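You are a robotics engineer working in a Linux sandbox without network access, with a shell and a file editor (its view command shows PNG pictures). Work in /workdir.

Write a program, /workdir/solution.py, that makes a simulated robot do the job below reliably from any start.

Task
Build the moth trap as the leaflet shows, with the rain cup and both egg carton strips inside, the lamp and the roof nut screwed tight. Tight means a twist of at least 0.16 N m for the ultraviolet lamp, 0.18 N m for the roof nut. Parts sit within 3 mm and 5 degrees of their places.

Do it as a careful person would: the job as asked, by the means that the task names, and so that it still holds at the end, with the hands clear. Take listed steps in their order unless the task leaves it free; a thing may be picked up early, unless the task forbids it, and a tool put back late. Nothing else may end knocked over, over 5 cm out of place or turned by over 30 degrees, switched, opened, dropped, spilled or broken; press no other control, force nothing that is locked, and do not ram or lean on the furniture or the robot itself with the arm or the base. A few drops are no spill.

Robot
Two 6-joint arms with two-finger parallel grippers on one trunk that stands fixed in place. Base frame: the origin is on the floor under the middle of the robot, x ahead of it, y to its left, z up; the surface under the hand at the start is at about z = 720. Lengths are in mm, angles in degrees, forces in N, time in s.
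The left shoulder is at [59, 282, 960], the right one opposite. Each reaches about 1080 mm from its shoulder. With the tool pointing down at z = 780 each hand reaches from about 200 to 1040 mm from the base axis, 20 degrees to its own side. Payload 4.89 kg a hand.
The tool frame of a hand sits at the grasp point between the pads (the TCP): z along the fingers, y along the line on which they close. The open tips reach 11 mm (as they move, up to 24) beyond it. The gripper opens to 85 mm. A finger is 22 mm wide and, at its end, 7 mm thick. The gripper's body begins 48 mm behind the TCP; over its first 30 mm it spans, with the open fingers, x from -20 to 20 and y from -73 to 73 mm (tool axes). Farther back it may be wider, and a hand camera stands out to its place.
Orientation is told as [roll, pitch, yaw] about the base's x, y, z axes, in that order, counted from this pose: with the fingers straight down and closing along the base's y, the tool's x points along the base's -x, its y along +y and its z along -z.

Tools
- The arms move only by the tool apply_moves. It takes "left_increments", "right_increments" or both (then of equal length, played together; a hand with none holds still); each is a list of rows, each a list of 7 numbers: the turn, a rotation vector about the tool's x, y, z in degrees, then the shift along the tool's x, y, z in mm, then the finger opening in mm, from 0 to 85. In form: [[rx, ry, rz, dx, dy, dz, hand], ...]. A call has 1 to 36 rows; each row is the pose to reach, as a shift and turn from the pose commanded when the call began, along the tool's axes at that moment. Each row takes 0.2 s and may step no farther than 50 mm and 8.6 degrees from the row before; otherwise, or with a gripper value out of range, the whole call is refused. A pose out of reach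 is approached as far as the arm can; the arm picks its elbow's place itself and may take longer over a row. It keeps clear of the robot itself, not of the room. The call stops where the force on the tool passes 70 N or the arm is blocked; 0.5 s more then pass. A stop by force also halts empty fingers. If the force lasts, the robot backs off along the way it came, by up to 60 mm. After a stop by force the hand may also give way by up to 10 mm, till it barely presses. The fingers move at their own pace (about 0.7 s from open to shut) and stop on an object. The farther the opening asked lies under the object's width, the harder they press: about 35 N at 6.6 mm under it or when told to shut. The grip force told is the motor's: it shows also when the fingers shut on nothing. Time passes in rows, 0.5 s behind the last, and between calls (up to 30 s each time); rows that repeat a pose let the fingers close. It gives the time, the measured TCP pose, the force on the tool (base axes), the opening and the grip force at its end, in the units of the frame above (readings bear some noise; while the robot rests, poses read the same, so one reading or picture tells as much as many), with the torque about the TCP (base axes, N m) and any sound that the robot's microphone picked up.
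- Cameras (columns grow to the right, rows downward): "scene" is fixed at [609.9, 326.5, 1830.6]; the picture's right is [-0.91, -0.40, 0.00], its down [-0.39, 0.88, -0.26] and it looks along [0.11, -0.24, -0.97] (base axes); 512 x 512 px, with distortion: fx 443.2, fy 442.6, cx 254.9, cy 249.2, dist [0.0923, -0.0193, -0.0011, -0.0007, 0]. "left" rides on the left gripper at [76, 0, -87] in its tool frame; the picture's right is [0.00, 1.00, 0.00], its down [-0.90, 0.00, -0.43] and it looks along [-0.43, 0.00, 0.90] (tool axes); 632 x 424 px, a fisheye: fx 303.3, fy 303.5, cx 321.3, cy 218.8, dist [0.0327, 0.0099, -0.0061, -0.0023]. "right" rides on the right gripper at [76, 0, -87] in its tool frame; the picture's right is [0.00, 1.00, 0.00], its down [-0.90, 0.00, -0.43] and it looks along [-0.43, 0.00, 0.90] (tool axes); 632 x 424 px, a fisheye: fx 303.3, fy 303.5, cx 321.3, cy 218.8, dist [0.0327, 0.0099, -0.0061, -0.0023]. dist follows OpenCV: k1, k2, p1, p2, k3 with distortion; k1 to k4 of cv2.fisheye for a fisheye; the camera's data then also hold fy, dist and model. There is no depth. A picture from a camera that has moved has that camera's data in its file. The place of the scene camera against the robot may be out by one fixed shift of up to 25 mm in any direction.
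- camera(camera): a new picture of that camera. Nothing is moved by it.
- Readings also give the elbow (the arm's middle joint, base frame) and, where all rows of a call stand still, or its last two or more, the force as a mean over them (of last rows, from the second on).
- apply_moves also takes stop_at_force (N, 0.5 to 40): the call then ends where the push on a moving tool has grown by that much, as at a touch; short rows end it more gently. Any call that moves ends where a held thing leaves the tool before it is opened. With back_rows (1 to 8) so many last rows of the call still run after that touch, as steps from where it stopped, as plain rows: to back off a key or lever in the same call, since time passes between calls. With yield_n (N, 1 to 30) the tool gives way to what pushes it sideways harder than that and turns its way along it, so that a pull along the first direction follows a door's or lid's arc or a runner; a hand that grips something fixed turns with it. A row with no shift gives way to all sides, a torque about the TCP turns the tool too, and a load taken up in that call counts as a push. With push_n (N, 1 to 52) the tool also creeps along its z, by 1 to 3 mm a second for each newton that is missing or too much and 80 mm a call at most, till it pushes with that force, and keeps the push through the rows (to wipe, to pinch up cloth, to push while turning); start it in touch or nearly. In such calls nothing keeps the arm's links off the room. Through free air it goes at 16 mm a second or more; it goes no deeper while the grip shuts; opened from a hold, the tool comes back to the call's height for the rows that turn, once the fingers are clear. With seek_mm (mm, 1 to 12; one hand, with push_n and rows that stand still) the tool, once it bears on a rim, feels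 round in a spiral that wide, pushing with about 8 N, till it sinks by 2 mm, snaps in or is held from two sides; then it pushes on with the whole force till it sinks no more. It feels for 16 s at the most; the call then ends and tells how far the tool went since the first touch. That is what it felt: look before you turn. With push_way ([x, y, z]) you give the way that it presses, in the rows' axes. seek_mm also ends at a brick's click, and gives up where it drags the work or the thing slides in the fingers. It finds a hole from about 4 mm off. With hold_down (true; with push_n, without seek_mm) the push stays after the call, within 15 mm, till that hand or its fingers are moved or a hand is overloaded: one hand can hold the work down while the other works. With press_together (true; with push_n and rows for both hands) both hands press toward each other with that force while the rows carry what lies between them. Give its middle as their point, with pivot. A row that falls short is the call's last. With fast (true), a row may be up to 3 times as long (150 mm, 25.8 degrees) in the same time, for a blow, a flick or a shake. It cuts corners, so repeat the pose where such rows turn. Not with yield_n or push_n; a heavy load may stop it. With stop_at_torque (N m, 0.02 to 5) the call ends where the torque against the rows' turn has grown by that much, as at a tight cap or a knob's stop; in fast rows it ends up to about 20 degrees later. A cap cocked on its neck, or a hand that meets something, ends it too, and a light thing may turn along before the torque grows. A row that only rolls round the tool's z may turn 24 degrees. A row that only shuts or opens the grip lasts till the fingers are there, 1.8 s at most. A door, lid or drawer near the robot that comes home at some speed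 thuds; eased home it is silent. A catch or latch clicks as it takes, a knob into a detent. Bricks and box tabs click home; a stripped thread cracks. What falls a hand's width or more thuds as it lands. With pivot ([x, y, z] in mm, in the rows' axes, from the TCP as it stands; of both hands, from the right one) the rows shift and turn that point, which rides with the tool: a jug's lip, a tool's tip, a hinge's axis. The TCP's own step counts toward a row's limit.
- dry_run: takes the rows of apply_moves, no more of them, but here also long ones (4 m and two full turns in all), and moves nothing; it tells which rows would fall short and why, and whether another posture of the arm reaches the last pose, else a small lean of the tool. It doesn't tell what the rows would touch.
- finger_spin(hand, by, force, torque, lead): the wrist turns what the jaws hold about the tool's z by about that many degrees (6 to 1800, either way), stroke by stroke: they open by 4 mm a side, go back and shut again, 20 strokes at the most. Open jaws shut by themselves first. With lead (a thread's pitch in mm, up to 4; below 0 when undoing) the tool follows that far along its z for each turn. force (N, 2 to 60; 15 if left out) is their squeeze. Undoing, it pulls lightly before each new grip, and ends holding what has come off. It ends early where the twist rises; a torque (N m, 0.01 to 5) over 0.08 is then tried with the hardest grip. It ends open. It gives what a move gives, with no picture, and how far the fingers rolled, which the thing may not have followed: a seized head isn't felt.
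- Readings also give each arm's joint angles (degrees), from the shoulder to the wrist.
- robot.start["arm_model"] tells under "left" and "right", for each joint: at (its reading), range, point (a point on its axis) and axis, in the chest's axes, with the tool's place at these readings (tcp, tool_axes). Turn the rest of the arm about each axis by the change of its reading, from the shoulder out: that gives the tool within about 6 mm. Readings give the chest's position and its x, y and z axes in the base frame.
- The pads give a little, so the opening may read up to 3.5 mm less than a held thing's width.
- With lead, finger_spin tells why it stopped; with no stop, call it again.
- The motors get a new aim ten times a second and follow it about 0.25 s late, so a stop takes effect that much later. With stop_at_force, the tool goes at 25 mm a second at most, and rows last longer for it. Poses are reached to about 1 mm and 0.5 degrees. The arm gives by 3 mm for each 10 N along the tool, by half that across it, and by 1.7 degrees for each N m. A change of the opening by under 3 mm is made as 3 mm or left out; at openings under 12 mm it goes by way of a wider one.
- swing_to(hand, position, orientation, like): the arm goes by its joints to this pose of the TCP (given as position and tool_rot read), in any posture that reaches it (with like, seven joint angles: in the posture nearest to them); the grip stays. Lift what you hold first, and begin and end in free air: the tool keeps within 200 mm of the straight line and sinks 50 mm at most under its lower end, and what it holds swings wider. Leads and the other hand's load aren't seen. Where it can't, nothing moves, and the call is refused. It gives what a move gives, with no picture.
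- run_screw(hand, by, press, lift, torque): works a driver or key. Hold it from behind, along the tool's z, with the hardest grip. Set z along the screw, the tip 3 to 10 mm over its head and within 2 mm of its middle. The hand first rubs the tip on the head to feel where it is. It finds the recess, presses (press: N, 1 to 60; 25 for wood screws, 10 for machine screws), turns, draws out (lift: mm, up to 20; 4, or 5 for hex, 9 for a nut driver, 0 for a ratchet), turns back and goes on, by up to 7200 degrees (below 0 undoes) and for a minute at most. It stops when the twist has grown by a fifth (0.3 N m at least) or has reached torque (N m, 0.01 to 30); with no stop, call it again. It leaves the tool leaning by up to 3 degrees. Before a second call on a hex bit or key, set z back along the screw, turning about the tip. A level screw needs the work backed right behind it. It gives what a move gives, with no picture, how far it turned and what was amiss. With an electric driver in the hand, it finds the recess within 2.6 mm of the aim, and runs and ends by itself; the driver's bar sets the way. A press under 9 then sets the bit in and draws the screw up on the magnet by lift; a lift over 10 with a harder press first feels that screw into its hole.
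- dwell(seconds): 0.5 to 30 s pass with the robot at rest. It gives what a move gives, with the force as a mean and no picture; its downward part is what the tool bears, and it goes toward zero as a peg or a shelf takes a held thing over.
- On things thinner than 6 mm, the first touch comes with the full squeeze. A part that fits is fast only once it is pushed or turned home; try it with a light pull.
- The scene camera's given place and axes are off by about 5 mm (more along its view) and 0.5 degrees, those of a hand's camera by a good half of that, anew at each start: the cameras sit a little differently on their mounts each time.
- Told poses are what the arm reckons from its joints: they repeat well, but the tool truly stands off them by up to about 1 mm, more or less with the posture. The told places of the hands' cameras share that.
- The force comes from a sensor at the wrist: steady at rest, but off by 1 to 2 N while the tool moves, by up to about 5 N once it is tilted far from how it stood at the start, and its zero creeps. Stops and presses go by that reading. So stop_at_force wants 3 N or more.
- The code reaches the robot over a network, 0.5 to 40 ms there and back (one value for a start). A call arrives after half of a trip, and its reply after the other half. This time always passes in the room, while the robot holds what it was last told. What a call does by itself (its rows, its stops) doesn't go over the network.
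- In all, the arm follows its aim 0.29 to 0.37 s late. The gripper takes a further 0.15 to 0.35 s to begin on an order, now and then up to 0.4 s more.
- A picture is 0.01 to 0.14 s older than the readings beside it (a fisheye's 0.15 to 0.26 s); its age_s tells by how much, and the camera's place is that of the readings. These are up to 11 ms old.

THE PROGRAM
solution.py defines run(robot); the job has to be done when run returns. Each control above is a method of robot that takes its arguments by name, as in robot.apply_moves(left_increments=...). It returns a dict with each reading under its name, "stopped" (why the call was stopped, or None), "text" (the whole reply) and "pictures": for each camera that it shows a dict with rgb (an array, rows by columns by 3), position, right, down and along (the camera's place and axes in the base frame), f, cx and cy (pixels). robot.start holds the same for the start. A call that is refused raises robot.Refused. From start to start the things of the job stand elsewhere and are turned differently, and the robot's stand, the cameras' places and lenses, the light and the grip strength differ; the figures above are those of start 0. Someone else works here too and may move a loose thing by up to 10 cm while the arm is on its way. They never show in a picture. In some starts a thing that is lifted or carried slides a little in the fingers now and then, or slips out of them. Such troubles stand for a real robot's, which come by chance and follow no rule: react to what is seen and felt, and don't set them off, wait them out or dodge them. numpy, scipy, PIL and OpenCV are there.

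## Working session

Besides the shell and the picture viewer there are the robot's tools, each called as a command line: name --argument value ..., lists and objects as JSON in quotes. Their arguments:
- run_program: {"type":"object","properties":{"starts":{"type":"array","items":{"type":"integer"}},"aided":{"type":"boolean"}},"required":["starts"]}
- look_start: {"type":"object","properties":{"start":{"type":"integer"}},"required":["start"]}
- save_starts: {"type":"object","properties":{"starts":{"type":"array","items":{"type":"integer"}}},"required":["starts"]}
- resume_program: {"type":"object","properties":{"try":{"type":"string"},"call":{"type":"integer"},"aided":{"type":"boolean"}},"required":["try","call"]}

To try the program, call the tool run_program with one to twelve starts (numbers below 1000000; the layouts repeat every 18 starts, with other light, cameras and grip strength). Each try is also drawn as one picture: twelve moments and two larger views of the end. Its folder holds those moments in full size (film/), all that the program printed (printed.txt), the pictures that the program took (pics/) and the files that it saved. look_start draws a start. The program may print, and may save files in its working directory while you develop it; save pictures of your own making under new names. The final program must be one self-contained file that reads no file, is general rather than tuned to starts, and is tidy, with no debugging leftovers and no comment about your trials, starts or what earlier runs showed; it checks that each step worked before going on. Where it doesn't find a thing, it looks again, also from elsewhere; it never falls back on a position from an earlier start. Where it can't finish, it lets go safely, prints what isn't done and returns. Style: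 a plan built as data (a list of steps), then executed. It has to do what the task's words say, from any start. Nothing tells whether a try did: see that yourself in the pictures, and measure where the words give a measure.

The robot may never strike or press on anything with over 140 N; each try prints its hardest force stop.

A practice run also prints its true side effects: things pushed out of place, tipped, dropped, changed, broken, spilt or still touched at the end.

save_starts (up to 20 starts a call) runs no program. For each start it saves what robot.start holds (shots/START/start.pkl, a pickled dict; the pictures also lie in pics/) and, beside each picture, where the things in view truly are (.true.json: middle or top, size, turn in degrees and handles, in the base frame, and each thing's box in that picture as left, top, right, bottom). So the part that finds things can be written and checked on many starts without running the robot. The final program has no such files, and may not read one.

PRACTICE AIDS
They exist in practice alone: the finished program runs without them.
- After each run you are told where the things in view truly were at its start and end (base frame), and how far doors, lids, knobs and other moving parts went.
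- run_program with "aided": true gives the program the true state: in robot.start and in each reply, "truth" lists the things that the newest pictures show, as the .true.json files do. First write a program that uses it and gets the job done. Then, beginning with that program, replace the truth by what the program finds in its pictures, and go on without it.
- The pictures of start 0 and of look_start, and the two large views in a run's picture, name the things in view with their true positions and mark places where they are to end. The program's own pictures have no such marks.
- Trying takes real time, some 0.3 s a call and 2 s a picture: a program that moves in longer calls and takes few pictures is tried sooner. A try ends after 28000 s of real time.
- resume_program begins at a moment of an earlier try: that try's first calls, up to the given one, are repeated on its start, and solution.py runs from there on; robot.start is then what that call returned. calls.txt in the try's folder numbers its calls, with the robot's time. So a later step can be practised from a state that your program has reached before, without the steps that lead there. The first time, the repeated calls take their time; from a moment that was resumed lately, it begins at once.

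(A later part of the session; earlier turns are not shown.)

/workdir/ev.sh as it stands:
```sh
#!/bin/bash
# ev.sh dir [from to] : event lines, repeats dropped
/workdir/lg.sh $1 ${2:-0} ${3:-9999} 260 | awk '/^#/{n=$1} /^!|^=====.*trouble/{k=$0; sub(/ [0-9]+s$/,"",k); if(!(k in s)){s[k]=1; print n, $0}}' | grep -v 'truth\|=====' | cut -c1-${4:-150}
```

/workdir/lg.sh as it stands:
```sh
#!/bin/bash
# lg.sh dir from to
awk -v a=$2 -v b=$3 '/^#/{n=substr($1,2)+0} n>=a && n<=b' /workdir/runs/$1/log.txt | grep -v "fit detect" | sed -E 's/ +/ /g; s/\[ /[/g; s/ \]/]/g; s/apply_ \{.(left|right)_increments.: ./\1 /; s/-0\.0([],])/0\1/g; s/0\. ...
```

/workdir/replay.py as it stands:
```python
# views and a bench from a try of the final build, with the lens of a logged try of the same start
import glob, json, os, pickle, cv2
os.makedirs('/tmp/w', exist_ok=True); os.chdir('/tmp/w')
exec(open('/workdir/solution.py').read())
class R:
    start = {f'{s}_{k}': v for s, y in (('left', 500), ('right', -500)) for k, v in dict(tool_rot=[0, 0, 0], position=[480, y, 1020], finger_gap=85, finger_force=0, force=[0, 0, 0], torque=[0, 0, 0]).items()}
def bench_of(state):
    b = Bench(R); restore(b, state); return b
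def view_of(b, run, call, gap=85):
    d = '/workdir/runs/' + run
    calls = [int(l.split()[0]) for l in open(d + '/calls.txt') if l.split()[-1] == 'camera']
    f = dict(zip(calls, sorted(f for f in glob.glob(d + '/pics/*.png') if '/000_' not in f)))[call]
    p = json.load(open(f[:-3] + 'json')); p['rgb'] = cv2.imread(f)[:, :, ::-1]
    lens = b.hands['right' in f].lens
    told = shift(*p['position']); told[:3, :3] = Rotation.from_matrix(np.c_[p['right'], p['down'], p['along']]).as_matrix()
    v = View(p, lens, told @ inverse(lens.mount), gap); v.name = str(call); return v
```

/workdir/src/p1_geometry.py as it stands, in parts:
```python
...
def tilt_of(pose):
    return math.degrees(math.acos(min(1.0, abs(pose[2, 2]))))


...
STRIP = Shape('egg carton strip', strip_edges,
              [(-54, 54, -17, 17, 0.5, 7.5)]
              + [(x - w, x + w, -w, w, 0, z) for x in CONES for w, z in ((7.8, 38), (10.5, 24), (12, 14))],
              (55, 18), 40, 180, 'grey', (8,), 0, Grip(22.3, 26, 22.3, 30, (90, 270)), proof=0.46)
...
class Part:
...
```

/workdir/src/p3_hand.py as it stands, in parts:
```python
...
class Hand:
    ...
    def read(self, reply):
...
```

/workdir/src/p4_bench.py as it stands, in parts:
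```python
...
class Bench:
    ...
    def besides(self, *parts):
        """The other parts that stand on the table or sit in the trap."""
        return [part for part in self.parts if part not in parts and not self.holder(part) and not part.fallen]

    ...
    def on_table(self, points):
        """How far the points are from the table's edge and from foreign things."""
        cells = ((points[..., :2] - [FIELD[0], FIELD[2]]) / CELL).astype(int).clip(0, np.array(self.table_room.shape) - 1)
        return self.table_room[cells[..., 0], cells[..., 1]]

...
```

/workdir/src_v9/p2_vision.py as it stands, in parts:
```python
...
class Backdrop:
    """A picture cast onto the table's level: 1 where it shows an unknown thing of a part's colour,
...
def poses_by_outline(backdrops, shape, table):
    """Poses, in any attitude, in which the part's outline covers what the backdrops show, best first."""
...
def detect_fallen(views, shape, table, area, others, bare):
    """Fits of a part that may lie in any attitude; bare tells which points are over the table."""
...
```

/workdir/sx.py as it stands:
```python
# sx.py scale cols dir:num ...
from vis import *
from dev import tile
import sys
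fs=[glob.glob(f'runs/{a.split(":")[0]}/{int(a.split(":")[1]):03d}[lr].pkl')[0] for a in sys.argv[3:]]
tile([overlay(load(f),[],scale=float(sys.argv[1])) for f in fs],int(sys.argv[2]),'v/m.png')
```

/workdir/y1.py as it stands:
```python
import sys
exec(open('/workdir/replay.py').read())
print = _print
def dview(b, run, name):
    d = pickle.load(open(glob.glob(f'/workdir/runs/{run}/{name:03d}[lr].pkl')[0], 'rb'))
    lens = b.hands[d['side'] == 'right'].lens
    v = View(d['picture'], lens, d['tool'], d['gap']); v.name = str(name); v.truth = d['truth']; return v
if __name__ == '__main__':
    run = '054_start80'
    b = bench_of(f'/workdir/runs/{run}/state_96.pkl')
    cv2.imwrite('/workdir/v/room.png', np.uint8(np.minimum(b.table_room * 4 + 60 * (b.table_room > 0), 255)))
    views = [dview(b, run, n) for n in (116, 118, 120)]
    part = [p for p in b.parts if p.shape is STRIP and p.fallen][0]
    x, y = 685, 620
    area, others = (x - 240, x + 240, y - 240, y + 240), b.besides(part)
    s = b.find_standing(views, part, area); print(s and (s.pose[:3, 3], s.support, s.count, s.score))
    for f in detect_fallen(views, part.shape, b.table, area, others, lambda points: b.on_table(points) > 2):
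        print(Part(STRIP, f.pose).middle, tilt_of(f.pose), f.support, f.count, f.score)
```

run_program --starts '[41,58,61,83,200,201,202,203,204,205,206,207]' --aided true

```text
start 41: the program ran to its end; ended at 1036 s after 458 calls; force stops 0; side effects: none; picture: runs/055_start41/film.png
truly, at the start (base frame, mm): moth trap tub middle [876.0, 148.0, 757.0], turned -127.0 degrees; egg carton strip middle [972.0, -155.0, 740.0], turned 49.0 degrees; egg carton strip middle [711.0, -335.0, 740.0], turned 51.0 degrees; rain cup middle [614.0, -25.0, 737.0], turned 68.0 degrees; funnel lid middle [851.0, 514.0, 748.0], turned -56.0 degrees; vane middle [650.0, 558.0, 774.0], turned -94.0 degrees; vane middle [647.0, 516.0, 774.0], turned -94.0 degrees; vane middle [643.0, 475.0, 774.0], turned -94.0 degrees; vane middle [640.0, 433.0, 774.0], turned -94.0 degrees; rain roof middle [810.0, -80.0, 730.0], turned -90.0 degrees; ultraviolet lamp middle [636.0, 381.0, 793.0], turned -94.0 degrees; roof nut middle [946.0, -58.0, 728.0], turned 112.0 degrees; vane rack middle [643.0, 469.0, 732.0], turned -94.0 degrees
truly, at the end (base frame, mm): moth trap tub middle [714.0, 108.0, 757.0], turned -159.0 degrees; egg carton strip middle [696.0, 154.0, 744.0], turned 21.0 degrees; rain cup middle [713.0, 108.0, 741.0], turned 58.0 degrees; funnel lid middle [715.0, 108.0, 796.0], turned -69.0 degrees; vane middle [731.0, 59.0, 846.0], turned -159.0 degrees; vane middle [666.0, 90.0, 846.0], turned -69.0 degrees; vane middle [696.0, 156.0, 846.0], turned -159.0 degrees; vane middle [763.0, 126.0, 846.0], turned -69.0 degrees; rain roof middle [714.0, 108.0, 914.0], turned -72.0 degrees; ultraviolet lamp middle [715.0, 108.0, 873.0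], turned -127.0 degrees; roof nut middle [715.0, 108.0, 932.0], turned 114.0 degrees; vane rack middle [643.0, 469.0, 732.0], turned -94.0 degrees
lay egg carton strip 1 in its fence: the egg carton strip slipped out of the fingers
put the roof on: the rain roof slipped out of the fingers
The moth trap is built.

start 58: the program ran to its end; ended at 1087 s after 459 calls; force stops 0; side effects: none; picture: runs/055_start58/film.png
truly, at the start (base frame, mm): moth trap tub middle [858.0, 44.0, 757.0], turned -76.0 degrees; egg carton strip middle [638.0, 21.0, 740.0], turned 120.0 degrees; egg carton strip middle [655.0, -315.0, 740.0], turned -177.0 degrees; rain cup middle [571.0, -429.0, 737.0], turned 153.0 degrees; funnel lid middle [888.0, 371.0, 748.0], turned 85.0 degrees; vane middle [669.0, 321.0, 774.0], turned -111.0 degrees; vane middle [654.0, 281.0, 774.0], turned -111.0 degrees; vane middle [639.0, 242.0, 774.0], turned -111.0 degrees; vane middle [624.0, 203.0, 774.0], turned -111.0 degrees; rain roof middle [832.0, -194.0, 730.0], turned 160.0 degrees; ultraviolet lamp middle [606.0, 154.0, 793.0], turned -111.0 degrees; roof nut middle [651.0, -250.0, 728.0], turned 139.0 degrees; vane rack middle [637.0, 236.0, 732.0], turned -111.0 degrees
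truly, at the end (base frame, mm): moth trap tub middle [717.0, 5.0, 757.0], turned -78.0 degrees; egg carton strip middle [766.0, 16.0, 744.0], turned 101.0 degrees; rain cup middle [717.0, 5.0, 741.0], turned -166.0 degrees; funnel lid middle [717.0, 4.0, 796.0], turned 102.0 degrees; vane middle [768.0, 15.0, 846.0], turned -78.0 degrees; vane middle [728.0, -46.0, 846.0], turned -168.0 degrees; vane middle [667.0, -7.0, 846.0], turned -78.0 degrees; vane middle [707.0, 55.0, 846.0], turned -168.0 degrees; rain roof middle [717.0, 3.0, 914.0], turned 123.0 degrees; ultraviolet lamp middle [717.0, 4.0, 873.0], turned -132.0 degrees; roof nut middle [717.0, 4.0, 932.0], turned 140.0 degrees; vane rack middle [637.0, 238.0, 732.0], turned -110.0 degrees
lay egg carton strip 1 in its fence: the egg carton strip slipped out of the fingers
stand vane 1 in its slot: the vane slipped out of the fingers
The moth trap is built.

start 61: the program ran to its end; ended at 887 s after 358 calls; force stops 0; side effects: none; picture: runs/055_start61/film.png
truly, at the start (base frame, mm): moth trap tub middle [901.0, 98.0, 757.0], turned -151.0 degrees; egg carton strip middle [935.0, -345.0, 740.0], turned -88.0 degrees; egg carton strip middle [696.0, -82.0, 740.0], turned 109.0 degrees; rain cup middle [732.0, -357.0, 737.0], turned 0.0 degrees; funnel lid middle [944.0, 412.0, 748.0], turned 73.0 degrees; vane middle [726.0, 455.0, 774.0], turned -84.0 degrees; vane middle [730.0, 413.0, 774.0], turned -84.0 degrees; vane middle [735.0, 371.0, 774.0], turned -84.0 degrees; vane middle [740.0, 330.0, 774.0], turned -84.0 degrees; rain roof middle [845.0, -129.0, 730.0], turned -89.0 degrees; ultraviolet lamp middle [746.0, 278.0, 793.0], turned -84.0 degrees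; roof nut middle [837.0, -263.0, 728.0], turned 13.0 degrees; vane rack middle [736.0, 365.0, 732.0], turned -84.0 degrees
truly, at the end (base frame, mm): moth trap tub middle [732.0, 79.0, 757.0], turned 179.0 degrees; egg carton strip middle [733.0, 128.0, 744.0], turned -1.0 degrees; egg carton strip middle [732.0, 30.0, 744.0], turned 178.0 degrees; rain cup middle [732.0, 79.0, 741.0], turned 29.0 degrees; funnel lid middle [733.0, 78.0, 796.0], turned 89.0 degrees; vane middle [784.0, 77.0, 846.0], turned -91.0 degrees; vane middle [731.0, 27.0, 846.0], turned 179.0 degrees; vane middle [680.0, 80.0, 846.0], turned -91.0 degrees; vane middle [734.0, 131.0, 846.0], turned 179.0 degrees; rain roof middle [733.0, 78.0, 914.0], turned -61.0 degrees; ultraviolet lamp middle [733.0, 78.0, 873.0], turned -112.0 degrees; roof nut middle [733.0, 78.0, 932.0], turned 31.0 degrees; vane rack middle [736.0, 365.0, 732.0], turned -83.0 degrees
The moth trap is built.

start 83: the program ran to its end; ended at 968 s after 408 calls; force stops 0; side effects: none; picture: runs/055_start83/film.png
truly, at the start (base frame, mm): moth trap tub middle [858.0, 113.0, 757.0], turned 46.0 degrees; egg carton strip middle [655.0, -15.0, 740.0], turned -41.0 degrees; egg carton strip middle [674.0, -210.0, 740.0], turned 160.0 degrees; rain cup middle [777.0, -247.0, 737.0], turned 28.0 degrees; funnel lid middle [868.0, 450.0, 748.0], turned 108.0 degrees; vane middle [673.0, 473.0, 774.0], turned -90.0 degrees; vane middle [673.0, 431.0, 774.0], turned -90.0 degrees; vane middle [674.0, 389.0, 774.0], turned -90.0 degrees; vane middle [674.0, 347.0, 774.0], turned -90.0 degrees; rain roof middle [943.0, -141.0, 730.0], turned 14.0 degrees; ultraviolet lamp middle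 [674.0, 295.0, 793.0], turned -90.0 degrees; roof nut middle [763.0, -101.0, 728.0], turned -40.0 degrees; vane rack middle [674.0, 383.0, 732.0], turned -90.0 degrees
truly, at the end (base frame, mm): moth trap tub middle [715.0, 109.0, 757.0], turned 44.0 degrees; egg carton strip middle [751.0, 73.0, 744.0], turned -136.0 degrees; rain cup middle [715.0, 109.0, 741.0], turned 42.0 degrees; funnel lid middle [716.0, 109.0, 796.0], turned 44.0 degrees; vane middle [678.0, 73.0, 846.0], turned -46.0 degrees; vane middle [681.0, 148.0, 846.0], turned -136.0 degrees; vane middle [753.0, 145.0, 846.0], turned -46.0 degrees; vane middle [751.0, 72.0, 846.0], turned -137.0 degrees; rain roof middle [716.0, 108.0, 914.0], turned 26.0 degrees; ultraviolet lamp middle [716.0, 109.0, 873.0], turned -92.0 degrees; roof nut middle [716.0, 109.0, 932.0], turned -44.0 degrees; vane rack middle [674.0, 383.0, 732.0], turned -90.0 degrees
lay egg carton strip 2 in its fence: the egg carton strip slipped out of the fingers
The moth trap is built.

start 200: the program ran to its end; ended at 916 s after 377 calls; force stops 0; side effects: none; picture: runs/055_start200/film.png
truly, at the start (base frame, mm): moth trap tub middle [838.0, 19.0, 757.0], turned 126.0 degrees; egg carton strip middle [639.0, -27.0, 740.0], turned 11.0 degrees; egg carton strip middle [643.0, -173.0, 740.0], turned 168.0 degrees; rain cup middle [631.0, -355.0, 737.0], turned -146.0 degrees; funnel lid middle [864.0, 323.0, 748.0], turned 31.0 degrees; vane middle [654.0, 368.0, 774.0], turned -80.0 degrees; vane middle [661.0, 327.0, 774.0], turned -80.0 degrees; vane middle [668.0, 285.0, 774.0], turned -80.0 degrees; vane middle [676.0, 244.0, 774.0], turned -80.0 degrees; rain roof middle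 [816.0, -221.0, 730.0], turned 179.0 degrees; ultraviolet lamp middle [684.0, 193.0, 793.0], turned -80.0 degrees; roof nut middle [929.0, -291.0, 728.0], turned 171.0 degrees; vane rack middle [669.0, 279.0, 732.0], turned -80.0 degrees
truly, at the end (base frame, mm): moth trap tub middle [731.0, 19.0, 757.0], turned 92.0 degrees; egg carton strip middle [782.0, 21.0, 744.0], turned 91.0 degrees; rain cup middle [731.0, 20.0, 741.0], turned -117.0 degrees; funnel lid middle [731.0, 19.0, 796.0], turned 2.0 degrees; vane middle [733.0, -32.0, 846.0], turned -178.0 degrees; vane middle [680.0, 18.0, 846.0], turned -88.0 degrees; vane middle [731.0, 71.0, 846.0], turned -178.0 degrees; vane middle [783.0, 21.0, 846.0], turned -88.0 degrees; rain roof middle [731.0, 19.0, 914.0], turned -148.0 degrees; ultraviolet lamp middle [731.0, 19.0, 873.0], turned -101.0 degrees; roof nut middle [731.0, 19.0, 932.0], turned 180.0 degrees; vane rack middle [669.0, 279.0, 732.0], turned -80.0 degrees
The moth trap is built.

start 201: the program ran to its end; ended at 931 s after 385 calls; force stops 0; side effects: none; picture: runs/055_start201/film.png
truly, at the start (base frame, mm): moth trap tub middle [893.0, -29.0, 757.0], turned 21.0 degrees; egg carton strip middle [738.0, -120.0, 740.0], turned -85.0 degrees; egg carton strip middle [744.0, -420.0, 740.0], turned 132.0 degrees; rain cup middle [880.0, -449.0, 737.0], turned 152.0 degrees; funnel lid middle [896.0, 374.0, 748.0], turned -67.0 degrees; vane middle [694.0, 369.0, 774.0], turned -87.0 degrees; vane middle [696.0, 327.0, 774.0], turned -87.0 degrees; vane middle [698.0, 285.0, 774.0], turned -87.0 degrees; vane middle [701.0, 243.0, 774.0], turned -87.0 degrees; rain roof middle [925.0, -283.0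, 730.0], turned -179.0 degrees; ultraviolet lamp middle [704.0, 191.0, 793.0], turned -87.0 degrees; roof nut middle [804.0, -219.0, 728.0], turned -125.0 degrees; vane rack middle [699.0, 279.0, 732.0], turned -87.0 degrees
truly, at the end (base frame, mm): moth trap tub middle [747.0, 50.0, 757.0], turned 2.0 degrees; egg carton strip middle [744.0, 101.0, 744.0], turned 2.0 degrees; rain cup middle [746.0, 50.0, 741.0], turned 154.0 degrees; funnel lid middle [747.0, 50.0, 796.0], turned -88.0 degrees; vane middle [749.0, -2.0, 846.0], turned -178.0 degrees; vane middle [696.0, 48.0, 846.0], turned -88.0 degrees; vane middle [746.0, 102.0, 846.0], turned -178.0 degrees; vane middle [799.0, 51.0, 846.0], turned -88.0 degrees; rain roof middle [747.0, 50.0, 914.0], turned -153.0 degrees; ultraviolet lamp middle [747.0, 50.0, 873.0], turned -113.0 degrees; roof nut middle [747.0, 50.0, 932.0], turned -127.0 degrees; vane rack middle [699.0, 278.0, 732.0], turned -87.0 degrees
The moth trap is built.

start 202: the program ran to its end; ended at 916 s after 384 calls; force stops 0; side effects: none; picture: runs/055_start202/film.png
truly, at the start (base frame, mm): moth trap tub middle [858.0, 44.0, 757.0], turned -76.0 degrees; egg carton strip middle [638.0, 22.0, 740.0], turned 120.0 degrees; egg carton strip middle [655.0, -315.0, 740.0], turned -177.0 degrees; rain cup middle [571.0, -428.0, 737.0], turned 153.0 degrees; funnel lid middle [888.0, 371.0, 748.0], turned 85.0 degrees; vane middle [668.0, 321.0, 774.0], turned -111.0 degrees; vane middle [654.0, 282.0, 774.0], turned -111.0 degrees; vane middle [639.0, 242.0, 774.0], turned -111.0 degrees; vane middle [624.0, 203.0, 774.0], turned -111.0 degrees; rain roof middle [832.0, -194.0, 730.0], turned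 160.0 degrees; ultraviolet lamp middle [606.0, 154.0, 793.0], turned -111.0 degrees; roof nut middle [651.0, -250.0, 728.0], turned 139.0 degrees; vane rack middle [637.0, 237.0, 732.0], turned -111.0 degrees
truly, at the end (base frame, mm): moth trap tub middle [714.0, 6.0, 757.0], turned -84.0 degrees; egg carton strip middle [763.0, 12.0, 744.0], turned -84.0 degrees; rain cup middle [714.0, 7.0, 741.0], turned -172.0 degrees; funnel lid middle [715.0, 6.0, 796.0], turned 96.0 degrees; vane middle [766.0, 11.0, 846.0], turned -84.0 degrees; vane middle [719.0, -46.0, 846.0], turned -174.0 degrees; vane middle [663.0, 0.0, 846.0], turned -84.0 degrees; vane middle [710.0, 57.0, 846.0], turned -174.0 degrees; rain roof middle [715.0, 5.0, 914.0], turned 161.0 degrees; ultraviolet lamp middle [715.0, 6.0, 873.0], turned -134.0 degrees; roof nut middle [715.0, 6.0, 932.0], turned 132.0 degrees; vane rack middle [637.0, 236.0, 732.0], turned -111.0 degrees
bring the tub within reach: the tub is not where it was
The moth trap is built.

start 203: the program ran to its end; ended at 928 s after 395 calls; force stops 0; side effects: none; picture: runs/055_start203/film.png
truly, at the start (base frame, mm): moth trap tub middle [876.0, 148.0, 757.0], turned -127.0 degrees; egg carton strip middle [972.0, -155.0, 740.0], turned 49.0 degrees; egg carton strip middle [711.0, -335.0, 740.0], turned 51.0 degrees; rain cup middle [614.0, -25.0, 737.0], turned 68.0 degrees; funnel lid middle [851.0, 514.0, 748.0], turned -56.0 degrees; vane middle [650.0, 558.0, 774.0], turned -94.0 degrees; vane middle [647.0, 516.0, 774.0], turned -94.0 degrees; vane middle [643.0, 475.0, 774.0], turned -94.0 degrees; vane middle [640.0, 433.0, 774.0], turned -94.0 degrees; rain roof middle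 [810.0, -80.0, 730.0], turned -90.0 degrees; ultraviolet lamp middle [636.0, 381.0, 793.0], turned -94.0 degrees; roof nut middle [946.0, -58.0, 728.0], turned 112.0 degrees; vane rack middle [643.0, 469.0, 732.0], turned -94.0 degrees
truly, at the end (base frame, mm): moth trap tub middle [715.0, 111.0, 757.0], turned -158.0 degrees; egg carton strip middle [695.0, 157.0, 744.0], turned -158.0 degrees; rain cup middle [715.0, 111.0, 741.0], turned 60.0 degrees; funnel lid middle [714.0, 111.0, 796.0], turned -68.0 degrees; vane middle [734.0, 62.0, 846.0], turned -158.0 degrees; vane middle [666.0, 93.0, 846.0], turned -68.0 degrees; vane middle [697.0, 159.0, 846.0], turned -158.0 degrees; vane middle [763.0, 128.0, 846.0], turned -68.0 degrees; rain roof middle [714.0, 110.0, 914.0], turned -74.0 degrees; ultraviolet lamp middle [714.0, 111.0, 873.0], turned -130.0 degrees; roof nut middle [714.0, 111.0, 932.0], turned 116.0 degrees; vane rack middle [643.0, 468.0, 732.0], turned -94.0 degrees
The moth trap is built.

start 204: the program ran to its end; ended at 932 s after 388 calls; force stops 0; side effects: none; picture: runs/055_start204/film.png
truly, at the start (base frame, mm): moth trap tub middle [941.0, 82.0, 757.0], turned 169.0 degrees; egg carton strip middle [659.0, 3.0, 740.0], turned 142.0 degrees; egg carton strip middle [838.0, -313.0, 740.0], turned -154.0 degrees; rain cup middle [632.0, -314.0, 737.0], turned -72.0 degrees; funnel lid middle [904.0, 360.0, 748.0], turned -76.0 degrees; vane middle [681.0, 355.0, 774.0], turned -104.0 degrees; vane middle [671.0, 314.0, 774.0], turned -104.0 degrees; vane middle [660.0, 273.0, 774.0], turned -104.0 degrees; vane middle [650.0, 232.0, 774.0], turned -104.0 degrees; rain roof middle [916.0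, -164.0, 730.0], turned -11.0 degrees; ultraviolet lamp middle [637.0, 182.0, 793.0], turned -104.0 degrees; roof nut middle [697.0, -433.0, 728.0], turned 18.0 degrees; vane rack middle [659.0, 267.0, 732.0], turned -104.0 degrees
truly, at the end (base frame, mm): moth trap tub middle [731.0, 20.0, 757.0], turned 139.0 degrees; egg carton strip middle [763.0, 59.0, 744.0], turned -40.0 degrees; rain cup middle [731.0, 20.0, 741.0], turned -53.0 degrees; funnel lid middle [732.0, 20.0, 796.0], turned -131.0 degrees; vane middle [697.0, -18.0, 846.0], turned -41.0 degrees; vane middle [693.0, 54.0, 846.0], turned -131.0 degrees; vane middle [766.0, 59.0, 846.0], turned -41.0 degrees; vane middle [771.0, -14.0, 846.0], turned -131.0 degrees; rain roof middle [732.0, 19.0, 914.0], turned 7.0 degrees; ultraviolet lamp middle [732.0, 20.0, 873.0], turned -109.0 degrees; roof nut middle [732.0, 20.0, 932.0], turned 50.0 degrees; vane rack middle [659.0, 267.0, 732.0], turned -104.0 degrees
The moth trap is built.

start 205: the program ran to its end; ended at 913 s after 376 calls; force stops 0; side effects: none; picture: runs/055_start205/film.png
truly, at the start (base frame, mm): moth trap tub middle [901.0, 98.0, 757.0], turned -151.0 degrees; egg carton strip middle [935.0, -345.0, 740.0], turned -88.0 degrees; egg carton strip middle [696.0, -82.0, 740.0], turned 109.0 degrees; rain cup middle [732.0, -357.0, 737.0], turned 0.0 degrees; funnel lid middle [944.0, 412.0, 748.0], turned 73.0 degrees; vane middle [726.0, 455.0, 774.0], turned -84.0 degrees; vane middle [730.0, 413.0, 774.0], turned -84.0 degrees; vane middle [735.0, 371.0, 774.0], turned -84.0 degrees; vane middle [740.0, 330.0, 774.0], turned -84.0 degrees; rain roof middle [845.0, -129.0, 730.0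], turned -89.0 degrees; ultraviolet lamp middle [746.0, 278.0, 793.0], turned -84.0 degrees; roof nut middle [837.0, -263.0, 728.0], turned 13.0 degrees; vane rack middle [736.0, 365.0, 732.0], turned -84.0 degrees
truly, at the end (base frame, mm): moth trap tub middle [747.0, 66.0, 757.0], turned -173.0 degrees; egg carton strip middle [753.0, 16.0, 744.0], turned 7.0 degrees; egg carton strip middle [741.0, 116.0, 744.0], turned -173.0 degrees; rain cup middle [747.0, 66.0, 741.0], turned 37.0 degrees; funnel lid middle [747.0, 66.0, 796.0], turned 97.0 degrees; vane middle [799.0, 72.0, 846.0], turned -83.0 degrees; vane middle [754.0, 14.0, 846.0], turned -173.0 degrees; vane middle [696.0, 61.0, 846.0], turned -83.0 degrees; vane middle [742.0, 117.0, 846.0], turned -173.0 degrees; rain roof middle [747.0, 65.0, 914.0], turned -89.0 degrees; ultraviolet lamp middle [747.0, 66.0, 873.0], turned -106.0 degrees; roof nut middle [747.0, 66.0, 932.0], turned -9.0 degrees; vane rack middle [736.0, 365.0, 732.0], turned -83.0 degrees
The moth trap is built.

start 206: the program ran to its end; ended at 754 s after 275 calls; force stops 0; side effects: none; picture: runs/055_start206/film.png
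truly, at the start (base frame, mm): moth trap tub middle [759.0, 114.0, 757.0], turned -11.0 degrees; egg carton strip middle [661.0, -71.0, 740.0], turned -2.0 degrees; egg carton strip middle [706.0, -293.0, 740.0], turned 104.0 degrees; rain cup middle [680.0, -133.0, 737.0], turned 72.0 degrees; funnel lid middle [859.0, 449.0, 748.0], turned 179.0 degrees; vane middle [658.0, 446.0, 774.0], turned -99.0 degrees; vane middle [651.0, 405.0, 774.0], turned -99.0 degrees; vane middle [644.0, 363.0, 774.0], turned -99.0 degrees; vane middle [637.0, 322.0, 774.0], turned -99.0 degrees; rain roof middle [960.0, -156.0, 730.0], turned -3.0 degrees; ultraviolet lamp middle [629.0, 271.0, 793.0], turned -99.0 degrees; roof nut middle [892.0, -301.0, 728.0], turned -93.0 degrees; vane rack middle [643.0, 357.0, 732.0], turned -99.0 degrees
truly, at the end (base frame, mm): moth trap tub middle [730.0, 80.0, 757.0], turned -11.0 degrees; egg carton strip middle [661.0, -71.0, 740.0], turned -2.0 degrees; egg carton strip middle [669.0, 41.0, 776.0], turned 37.0 degrees; rain cup middle [731.0, 80.0, 741.0], turned 90.0 degrees; funnel lid middle [859.0, 449.0, 748.0], turned 179.0 degrees; vane middle [658.0, 446.0, 774.0], turned -99.0 degrees; vane middle [651.0, 405.0, 774.0], turned -99.0 degrees; vane middle [644.0, 363.0, 774.0], turned -99.0 degrees; vane middle [637.0, 322.0, 774.0], turned -99.0 degrees; rain roof middle [960.0, -156.0, 730.0], turned -3.0 degrees; ultraviolet lamp middle [629.0, 271.0, 793.0], turned -99.0 degrees; roof nut middle [892.0, -301.0, 728.0], turned -93.0 degrees; vane rack middle [643.0, 357.0, 732.0], turned -99.0 degrees
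lay egg carton strip 1 in its fence: the egg carton strip slipped out of the fingers
lay egg carton strip 1 in its fence: the egg carton strip is not where it was
lay egg carton strip 1 in its fence: the egg carton strip is not where it was
lay egg carton strip 1 in its fence: the egg carton strip slipped out of the fingers
Not done: lay egg carton strip 1 in its fence; lay egg carton strip 2 in its fence; press the funnel lid on; screw the lamp in tight; stand vane 1 in its slot; stand vane 2 in its slot; stand vane 3 in its slot; stand vane 4 in its slot; put the roof on; screw the roof nut on tight

start 207: the program ran to its end; ended at 905 s after 375 calls; force stops 0; side effects: none; picture: runs/055_start207/film.png
truly, at the start (base frame, mm): moth trap tub middle [831.0, 65.0, 757.0], turned 136.0 degrees; egg carton strip middle [639.0, -136.0, 740.0], turned -153.0 degrees; egg carton strip middle [656.0, -331.0, 740.0], turned 99.0 degrees; rain cup middle [803.0, -356.0, 737.0], turned 40.0 degrees; funnel lid middle [887.0, 375.0, 748.0], turned 158.0 degrees; vane middle [675.0, 467.0, 774.0], turned -82.0 degrees; vane middle [681.0, 426.0, 774.0], turned -82.0 degrees; vane middle [686.0, 384.0, 774.0], turned -82.0 degrees; vane middle [692.0, 343.0, 774.0], turned -82.0 degrees; rain roof middle [851.0, -210.0, 730.0], turned -158.0 degrees; ultraviolet lamp middle [699.0, 291.0, 793.0], turned -82.0 degrees; roof nut middle [613.0, 40.0, 728.0], turned -71.0 degrees; vane rack middle [687.0, 378.0, 732.0], turned -82.0 degrees
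truly, at the end (base frame, mm): moth trap tub middle [764.0, 79.0, 757.0], turned 119.0 degrees; egg carton strip middle [808.0, 103.0, 744.0], turned 119.0 degrees; rain cup middle [764.0, 80.0, 741.0], turned 68.0 degrees; funnel lid middle [763.0, 80.0, 796.0], turned 119.0 degrees; vane middle [788.0, 34.0, 846.0], turned -151.0 degrees; vane middle [718.0, 54.0, 846.0], turned -61.0 degrees; vane middle [740.0, 126.0, 846.0], turned -151.0 degrees; vane middle [808.0, 104.0, 846.0], turned -61.0 degrees; rain roof middle [764.0, 79.0, 914.0], turned -133.0 degrees; ultraviolet lamp middle [763.0, 80.0, 873.0], turned -113.0 degrees; roof nut middle [763.0, 80.0, 932.0], turned -93.0 degrees; vane rack middle [687.0, 378.0, 732.0], turned -82.0 degrees
The moth trap is built.
```

```bash
cd /workdir; ./ev.sh 055_start206 0 400 230 | head -70; grep -h "33.0\]\|30.0\]" runs/055_start{41,58,61,83}/log.txt | grep "2r \[0.0, 0.0, 0.0, 0.0" | sed -E "s/apply_ //; s/rot\[.*gap/gap/" | cut -c1-150
```

```text
#81 ! lay egg carton strip 1 in its fence: the egg carton strip slipped out of the fingers
#91 ! locate egg carton strip False fallen [731.9 32.4 834.6] tilt 0 11s
#149 ! locate egg carton strip True fallen [556. 654.5 738.5] tilt 12 12s
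#149 ! choose 26 174 108 2s ('left','lean',8,4,'to',array([670.,620.,719.]),0)
#152 ! lay egg carton strip 1 in its fence: the egg carton strip is not where it was
#159 ! locate egg carton strip False fallen [556. 654.5 743.3] tilt 12 13s
#165 ! locate egg carton strip True fallen [557.6 653.8 746.3] tilt 9 13s
#165 ! choose 26 160 108 1s ('left','lean',5,4,'to',array([670.,620.,719.]),0)
#175 ! locate egg carton strip False fallen [557.6 653.8 744.2] tilt 9 13s
#181 ! locate egg carton strip True fallen [556.9 654.1 744.2] tilt 10 12s
#181 ! choose 26 146 108 1s ('left','lean',6,4,'to',array([895.,247.,719.]),0)
#198 ! locate egg carton strip False fallen [556.8 653.9 753.5] tilt 10 13s
#204 ! locate egg carton strip True fallen [557.6 661. 760.1] tilt 82 13s
#204 ! choose 26 174 108 4s ('left','lean',42,40,'to',array([670.,620.,719.]),0)
#214 ! locate egg carton strip False fallen [557.6 661. 760.1] tilt 82 13s
#220 ! locate egg carton strip True fallen [556.6 654.9 743.] tilt 10 13s
#220 ! choose 26 132 108 2s ('left','lean',7,16,'to',array([670.,620.,719.]),0)
#230 ! locate egg carton strip False fallen [556.6 654.9 744.2] tilt 10 13s
#236 ! locate egg carton strip True fallen [557.1 661.9 745.] tilt 10 13s
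#236 ! choose 26 130 108 2s ('left','lean',18,8,'to',array([670.,620.,719.]),0)
#246 ! locate egg carton strip False fallen [557.1 661.9 745.7] tilt 10 13s
#252 ! locate egg carton strip True fallen [556.6 651.4 743.9] tilt 13 12s
#252 ! choose 26 136 108 1s ('left','lean',9,12,'to',array([895.,247.,719.]),0)
#262 ! locate egg carton strip False fallen [556.6 651.4 749.7] tilt 13 13s
#268 ! locate egg carton strip True fallen [556.8 654.6 744.7] tilt 10 13s
#268 ! choose 26 116 108 2s ('left','lean',12,20,'to',array([670.,620.,719.]),0)
#275 ! Not done: lay egg carton strip 1 in its fence; lay egg carton strip 2 in its fence; press the funnel lid on; screw the lamp in tight; stand vane 1 in its slot; stand vane 2 in its slot; stand vane 3 in its slot; stand vane 
#55 t124 {'right_increments': '2r [0.0, 0.0, 0.0, 0.0, 0.0, 0.0, 33.0]'} -> p[614.  -24.1 758.2] gap34.3 gf16.8 
#53 t116 {'right_increments': '2r [0.0, 0.0, 0.0, 0.0, 0.0, 0.0, 33.0]'} -> p[ 570.6 -428.9  758.8] gap35.6 gf5.0 
#54 t118 {'right_increments': '2r [0.0, 0.0, 0.0, 0.0, 0.0, 0.0, 30.0]'} -> p[ 570.6 -428.9  758.8] gap35.6 gf19.9 
#54 t121 {'right_increments': '2r [0.0, 0.0, 0.0, 0.0, 0.0, 0.0, 33.0]'} -> p[ 733.2 -357.1  760.8] gap34.3 gf18.2 
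#62 t130 {'right_increments': '2r [0.0, 0.0, 0.0, 0.0, 0.0, 0.0, 33.0]'} -> p[ 832.5 -242.4  759.8] gap35.6 gf4.6 
#63 t131 {'right_increments': '2r [0.0, 0.0, 0.0, 0.0, 0.0, 0.0, 30.0]'} -> p[ 832.5 -242.4  759.9] gap35.6 gf19.2 
```

```bash
cd /workdir && ./lg.sh 055_start206 72 92 230; ls runs/055_start206/*.pkl | grep -v state | sed 's/.*\///' | tr '\n' ' '; python sx.py 1 2 055_start206:87 055_start206:89 055_start206:91 055_start206:149
```

```text
#72 t141 right 3r [0,0.1,0.1,75.4,-0.3,-0.1,50]'} -> p[705.8 -295. 883.3] rot[0. -0.2 13.6] F[-0.4 0. -0.3] T[0. -0.07 0.02] gap50.6 gf0.1 
#73 t142 right 3r [0,0.2,-0.4,0.3,-0.2,78.1,50]'} -> p[705.1 -295.1 804.6] rot[-0.3 0.2 14.1] F[-1.1 0.4 0.] T[-0.09 -0.18 0.01] gap50.6 gf0.0 
#74 look 074r
 fit refine1 strip s0.73/100 at [707.5 -295.1 719.9] yaw 103.8 d[-0.3 -1.7 0.6 0. 0. -0.2]
 fit refine2 strip s0.76/210 at [705.8 -295.3 720.4] yaw 104.0 d[-0.1 -0. 1.1 -0. -0. -0.]
#75 t144 right 2r [-0.3,-0.2,0.1,-0.7,-0.3,-1.7,26.0]'} -> p[706.3 -295. 807.] rot[0.4 0. 14.1] F[-0.5 0.6 -0.4] T[-0.1 -0.08 0.] gap26.2 gf0.1 
#76 t147 right 12r [0.4,0,0.1,0.5,-0.4,32.7,26.0]','stop_at_force': 6} -> p[705.8 -295.5 774.] rot[-0.3 0.2 14.1] F[-0.3 -0.6 0.4] T[0.09 -0.06 0.02] gap25.9 gf0.2 
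#77 t148 right 2r [0,0,0,0,0,0,0]'} -> p[705.8 -295.5 774.1] rot[-0.3 0.2 13.6] F[-0.3 -0.1 1.] T[-0.02 -0.06 0.02] gap21.8 gf40.6 
#78 look 078r
 fit shut_o1 strip s0.69/81 at [706. -295.9 721.2] yaw 103.6 d[-0. -0. 0.8 -0. -0. 0.]
#79 t150 right 7r [0,0,0,0.1,-0.2,-30,0]','stop_at_force': 40} -> p[705.7 -295.8 804.1] rot[-0.3 0.2 13.6] F[0. 0.7 -0.9] T[-0.13 -0.01 -0.01] gap21.8 gf40.4 
#80 t151 right 4r [0,0,0,0.2,-0.3,-63.0,0]'} -> p[705.9 -295.7 866.9] rot[-0.3 0.2 13.6] F[-1.2 0.3 -0.3] T[-0.04 -0.18 0.02] gap21.8 gf40.3 
#81 t155 right 20r [0.2,-0.3,-65.9,-142.5,429.0,-2.9,0]'} -> p[731.6 32.4 868.3] rot[-0.3 0.1 61.7] F[0.3 0.1 0.4] T[0.01 0.01 -0.02] gap0.0 gf30.6 stopped in row 14 (right hand): the held thing left the tool; the commanded pose i
! lay egg carton strip 1 in its fence: the egg carton strip slipped out of the fingers
===== trouble state 81
#82 t156 right 2r [0,0,0,0,0,0,10]'} -> p[731.3 32.4 867.9] rot[-0.3 0.1 61.7] F[0. 0.1 -0.2] T[-0.04 -0.01 0.] gap9.9 gf0.0 
#83 t158 right 5r [0,0,0,0.3,-0.8,-152.1,10]'} -> p[730.9 32.1 1021.] rot[-0.4 0. 61.7] F[-0.6 0.6 -0.6] T[-0.07 -0.09 0.02] gap9.9 gf0.1 
#84 t161 right 15r [-0.4,0.2,61.7,587.5,-31.3,1.2,10]'} -> p[480.9 -500.3 1020.4] rot[0.2 0.1 0.1] F[-1.1 0.2 -0.3] T[-0.03 -0.16 0.01] gap9.9 gf0.1 
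#85 t165 left 13r [-0.1,0,27.8,-253.0,-467.0,0.8,85.0]'} -> p[731.1 32.6 1017.6] rot[0.2 -0.2 -27.7] F[-0.3 0. -0.3] T[0.01 -0.03 0.] gap85.1 gf0.0 
#86 t166 left 3r [0.2,0.2,0.2,-0.6,0,58.3,85.0]'} -> p[732.4 32.8 959.7] rot[-0.2 0.4 -28.1] F[-0.2 -0.4 0.1] T[0.06 -0.03 0.] gap85.1 gf0.0 
#87 look 087l
#88 t168 left 10r [0.1,-0.5,-70.2,0.2,-0.6,0.4,85.0]'} -> p[732. 32.2 958.8] rot[-0.1 0.1 42.1] F[0. -0.1 0.2] T[0.02 0.01 -0.01] gap85.1 gf0.0 
#89 look 089l
#90 t173 left 19r [-0.2,0.1,140,-0.1,0.2,-0.5,85.0]'} -> p[732. 32.4 959.9] rot[0. 0.1 -97.8] F[-0.4 -0.2 -0.3] T[0.03 -0.06 0.] gap85.1 gf0.0 
#91 look 091l
===== locate state 91
 fit find_s3 strip s0.00/0 at [706. -295.9 720.4] yaw 103.6 d[0. 0. 0. 0. 0. 0.]
! locate egg carton strip False fallen [731.9 32.4 834.6] tilt 0 11s
! truth [('strip',[661.0,-71.0,740],-2.0,0),('strip',[669.0,41.0,776.0],37.0,100)]
#92 t186 left 10r [0.1,-0.1,-69.9,13.1,-34.1,0.6,85.0]'} -> p[700.1 49.9 958.6] rot[0.1 -0.1 -27.9] F[0. -0.3 0.] T[0.05 0. -0.01] gap85.1 gf0.0 
003l.pkl 006l.pkl 008l.pkl 011l.pkl 015r.pkl 018r.pkl 020r.pkl 022r.pkl 027l.pkl 030l.pkl 034l.pkl 040l.pkl 042l.pkl 044l.pkl 047l.pkl 051l.pkl 055l.pkl 058l.pkl 063l.pkl 066l.pkl 071r.pkl 074r.pkl 078r.pkl 087l.pkl 089l.pkl 091l.pkl 093l.pkl 095l.pkl 097l.pkl 099l.pkl 101l.pkl 103l.pkl 108r.pkl 110r.pkl 112r.pkl 115l.pkl 117l.pkl 119l.pkl 121r.pkl 123r.pkl 125r.pkl 127l.pkl 129l.pkl 131l.pkl 133r.pkl 135r.pkl 137r.pkl 139r.pkl 141r.pkl 143r.pkl 145l.pkl 147l.pkl 149l.pkl 152l.pkl 155l.pkl 157l.pkl 159l.pkl 161l.pkl 163l.pkl 165l.pkl 168l.pkl 171l.pkl 173l.pkl 175l.pkl 177l.pkl 179l.pkl 181l.pkl 184l.pkl 194l.pkl 196l.pkl 198l.pkl 200l.pkl 202l.pkl 204l.pkl 207l.pkl 210l.pkl 212l.pkl 214l.pkl 216l.pkl 218l.pkl 220l.pkl 223l.pkl 226l.pkl 228l.pkl 230l.pkl 232l.pkl 234l.pkl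 236l.pkl 239l.pkl 242l.pkl 244l.pkl 246l.pkl 248l.pkl 250l.pkl 252l.pkl 255l.pkl 258l.pkl 260l.pkl 262l.pkl 264l.pkl 266l.pkl 268l.pkl 271l.pkl fits.pkl 
```

View /workdir/v/m.png

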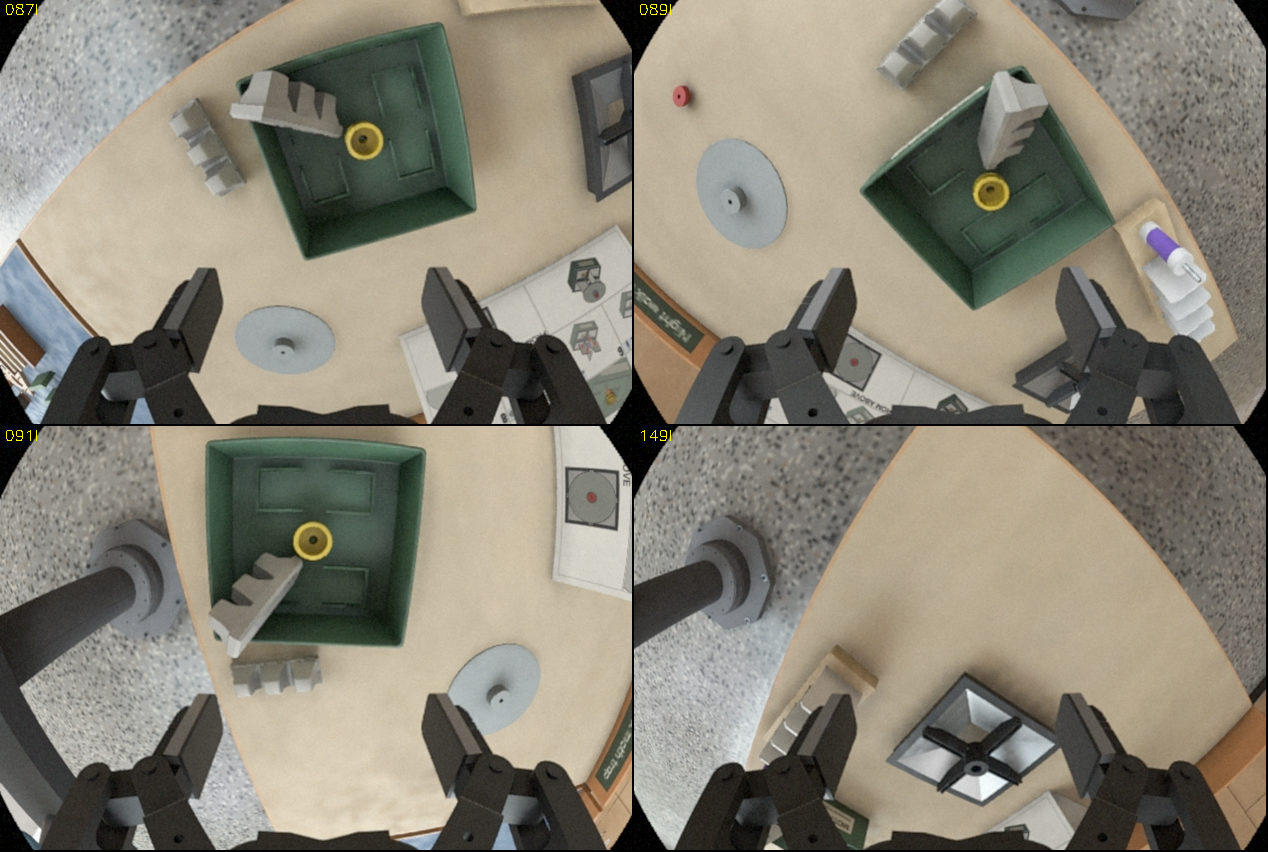

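```bash
cd /workdir && cat > y7.py <<'EOF'
exec(open('/workdir/y1.py').read().split("if __name__")[0])
run = '055_start206'
b = bench_of(f'/workdir/runs/{run}/state_81.pkl')
part = [p for p in b.parts if p.shape is STRIP and p.fallen][0]
rows = []
for ns, (x, y) in (((87, 89, 91), (732, 32)), ((145, 147, 149), (700, 620))):
    views = [dview(b, run, n) for n in ns]
    area, others = (x - 240, x + 240, y - 240, y + 240), b.besides(part)
    bare = lambda points: b.on_table(points) > 2
    backs = [Backdrop(v, STRIP, b.table, area, others, bare) for v in views]
    rows.append(np.hstack([np.uint8(127 + 127 * k.map) for k in backs]))
    for pose in poses_by_outline(backs, STRIP, b.table)[:8]: print('outline', Part(STRIP, pose).middle, round(tilt_of(pose)), pose[:3, 0])
    for f in detect_fallen(views, STRIP, b.table, area, others, bare):
        print(Part(STRIP, f.pose).middle, round(tilt_of(f.pose)), round(f.support, 2), f.count, round(f.score, 1), b.on_table(Part(STRIP, f.pose).middle))
room = np.uint8(np.minimum(b.table_room * 4 + 60 * (b.table_room > 0), 255))
rows.append(np.pad(room, ((0, 0), (0, rows[0].shape[1] - room.shape[1]))))
cv2.imwrite('/workdir/v/m.png', np.vstack(rows))
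EOF
python y7.py
```

```text
outline [658.18  13.85 772.35] 81 [-0.13 -0.16 -0.98]
outline [660.22  13.86 773.45] 83 [0.09 0.15 0.99]
outline [653.34  15.31 771.09] 78 [0.2  0.11 0.97]
outline [667.25  17.55 775.43] 89 [ 0.06 -0.13 -0.99]
outline [661.11  16.65 776.1 ] 85 [-0.07 -0.13 -0.99]
outline [667.15  15.95 775.98] 88 [ 0.07 -0.15 -0.99]
outline [667.87  14.57 776.73] 87 [ 0.08 -0.15 -0.99]
outline [666.69  12.46 774.68] 88 [ 0.08 -0.12 -0.99]
outline [552.27 654.21 744.17] 6 [0.02 1.   0.08]
outline [561.12 656.68 747.63] 13 [0.05 0.98 0.18]
outline [563.38 660.22 756.87] 23 [0.08 0.93 0.37]
outline [556.83 655.17 752.45] 16 [0.07 0.97 0.21]
outline [558.91 655.42 751.33] 19 [-0.03 -0.99 -0.12]
outline [563.06 661.12 761.63] 17 [-0.04 -0.97 -0.22]
outline [562.05 656.47 751.7 ] 27 [0.03 1.   0.09]
outline [561.7  655.78 750.22] 10 [-0.03  1.   -0.08]
```

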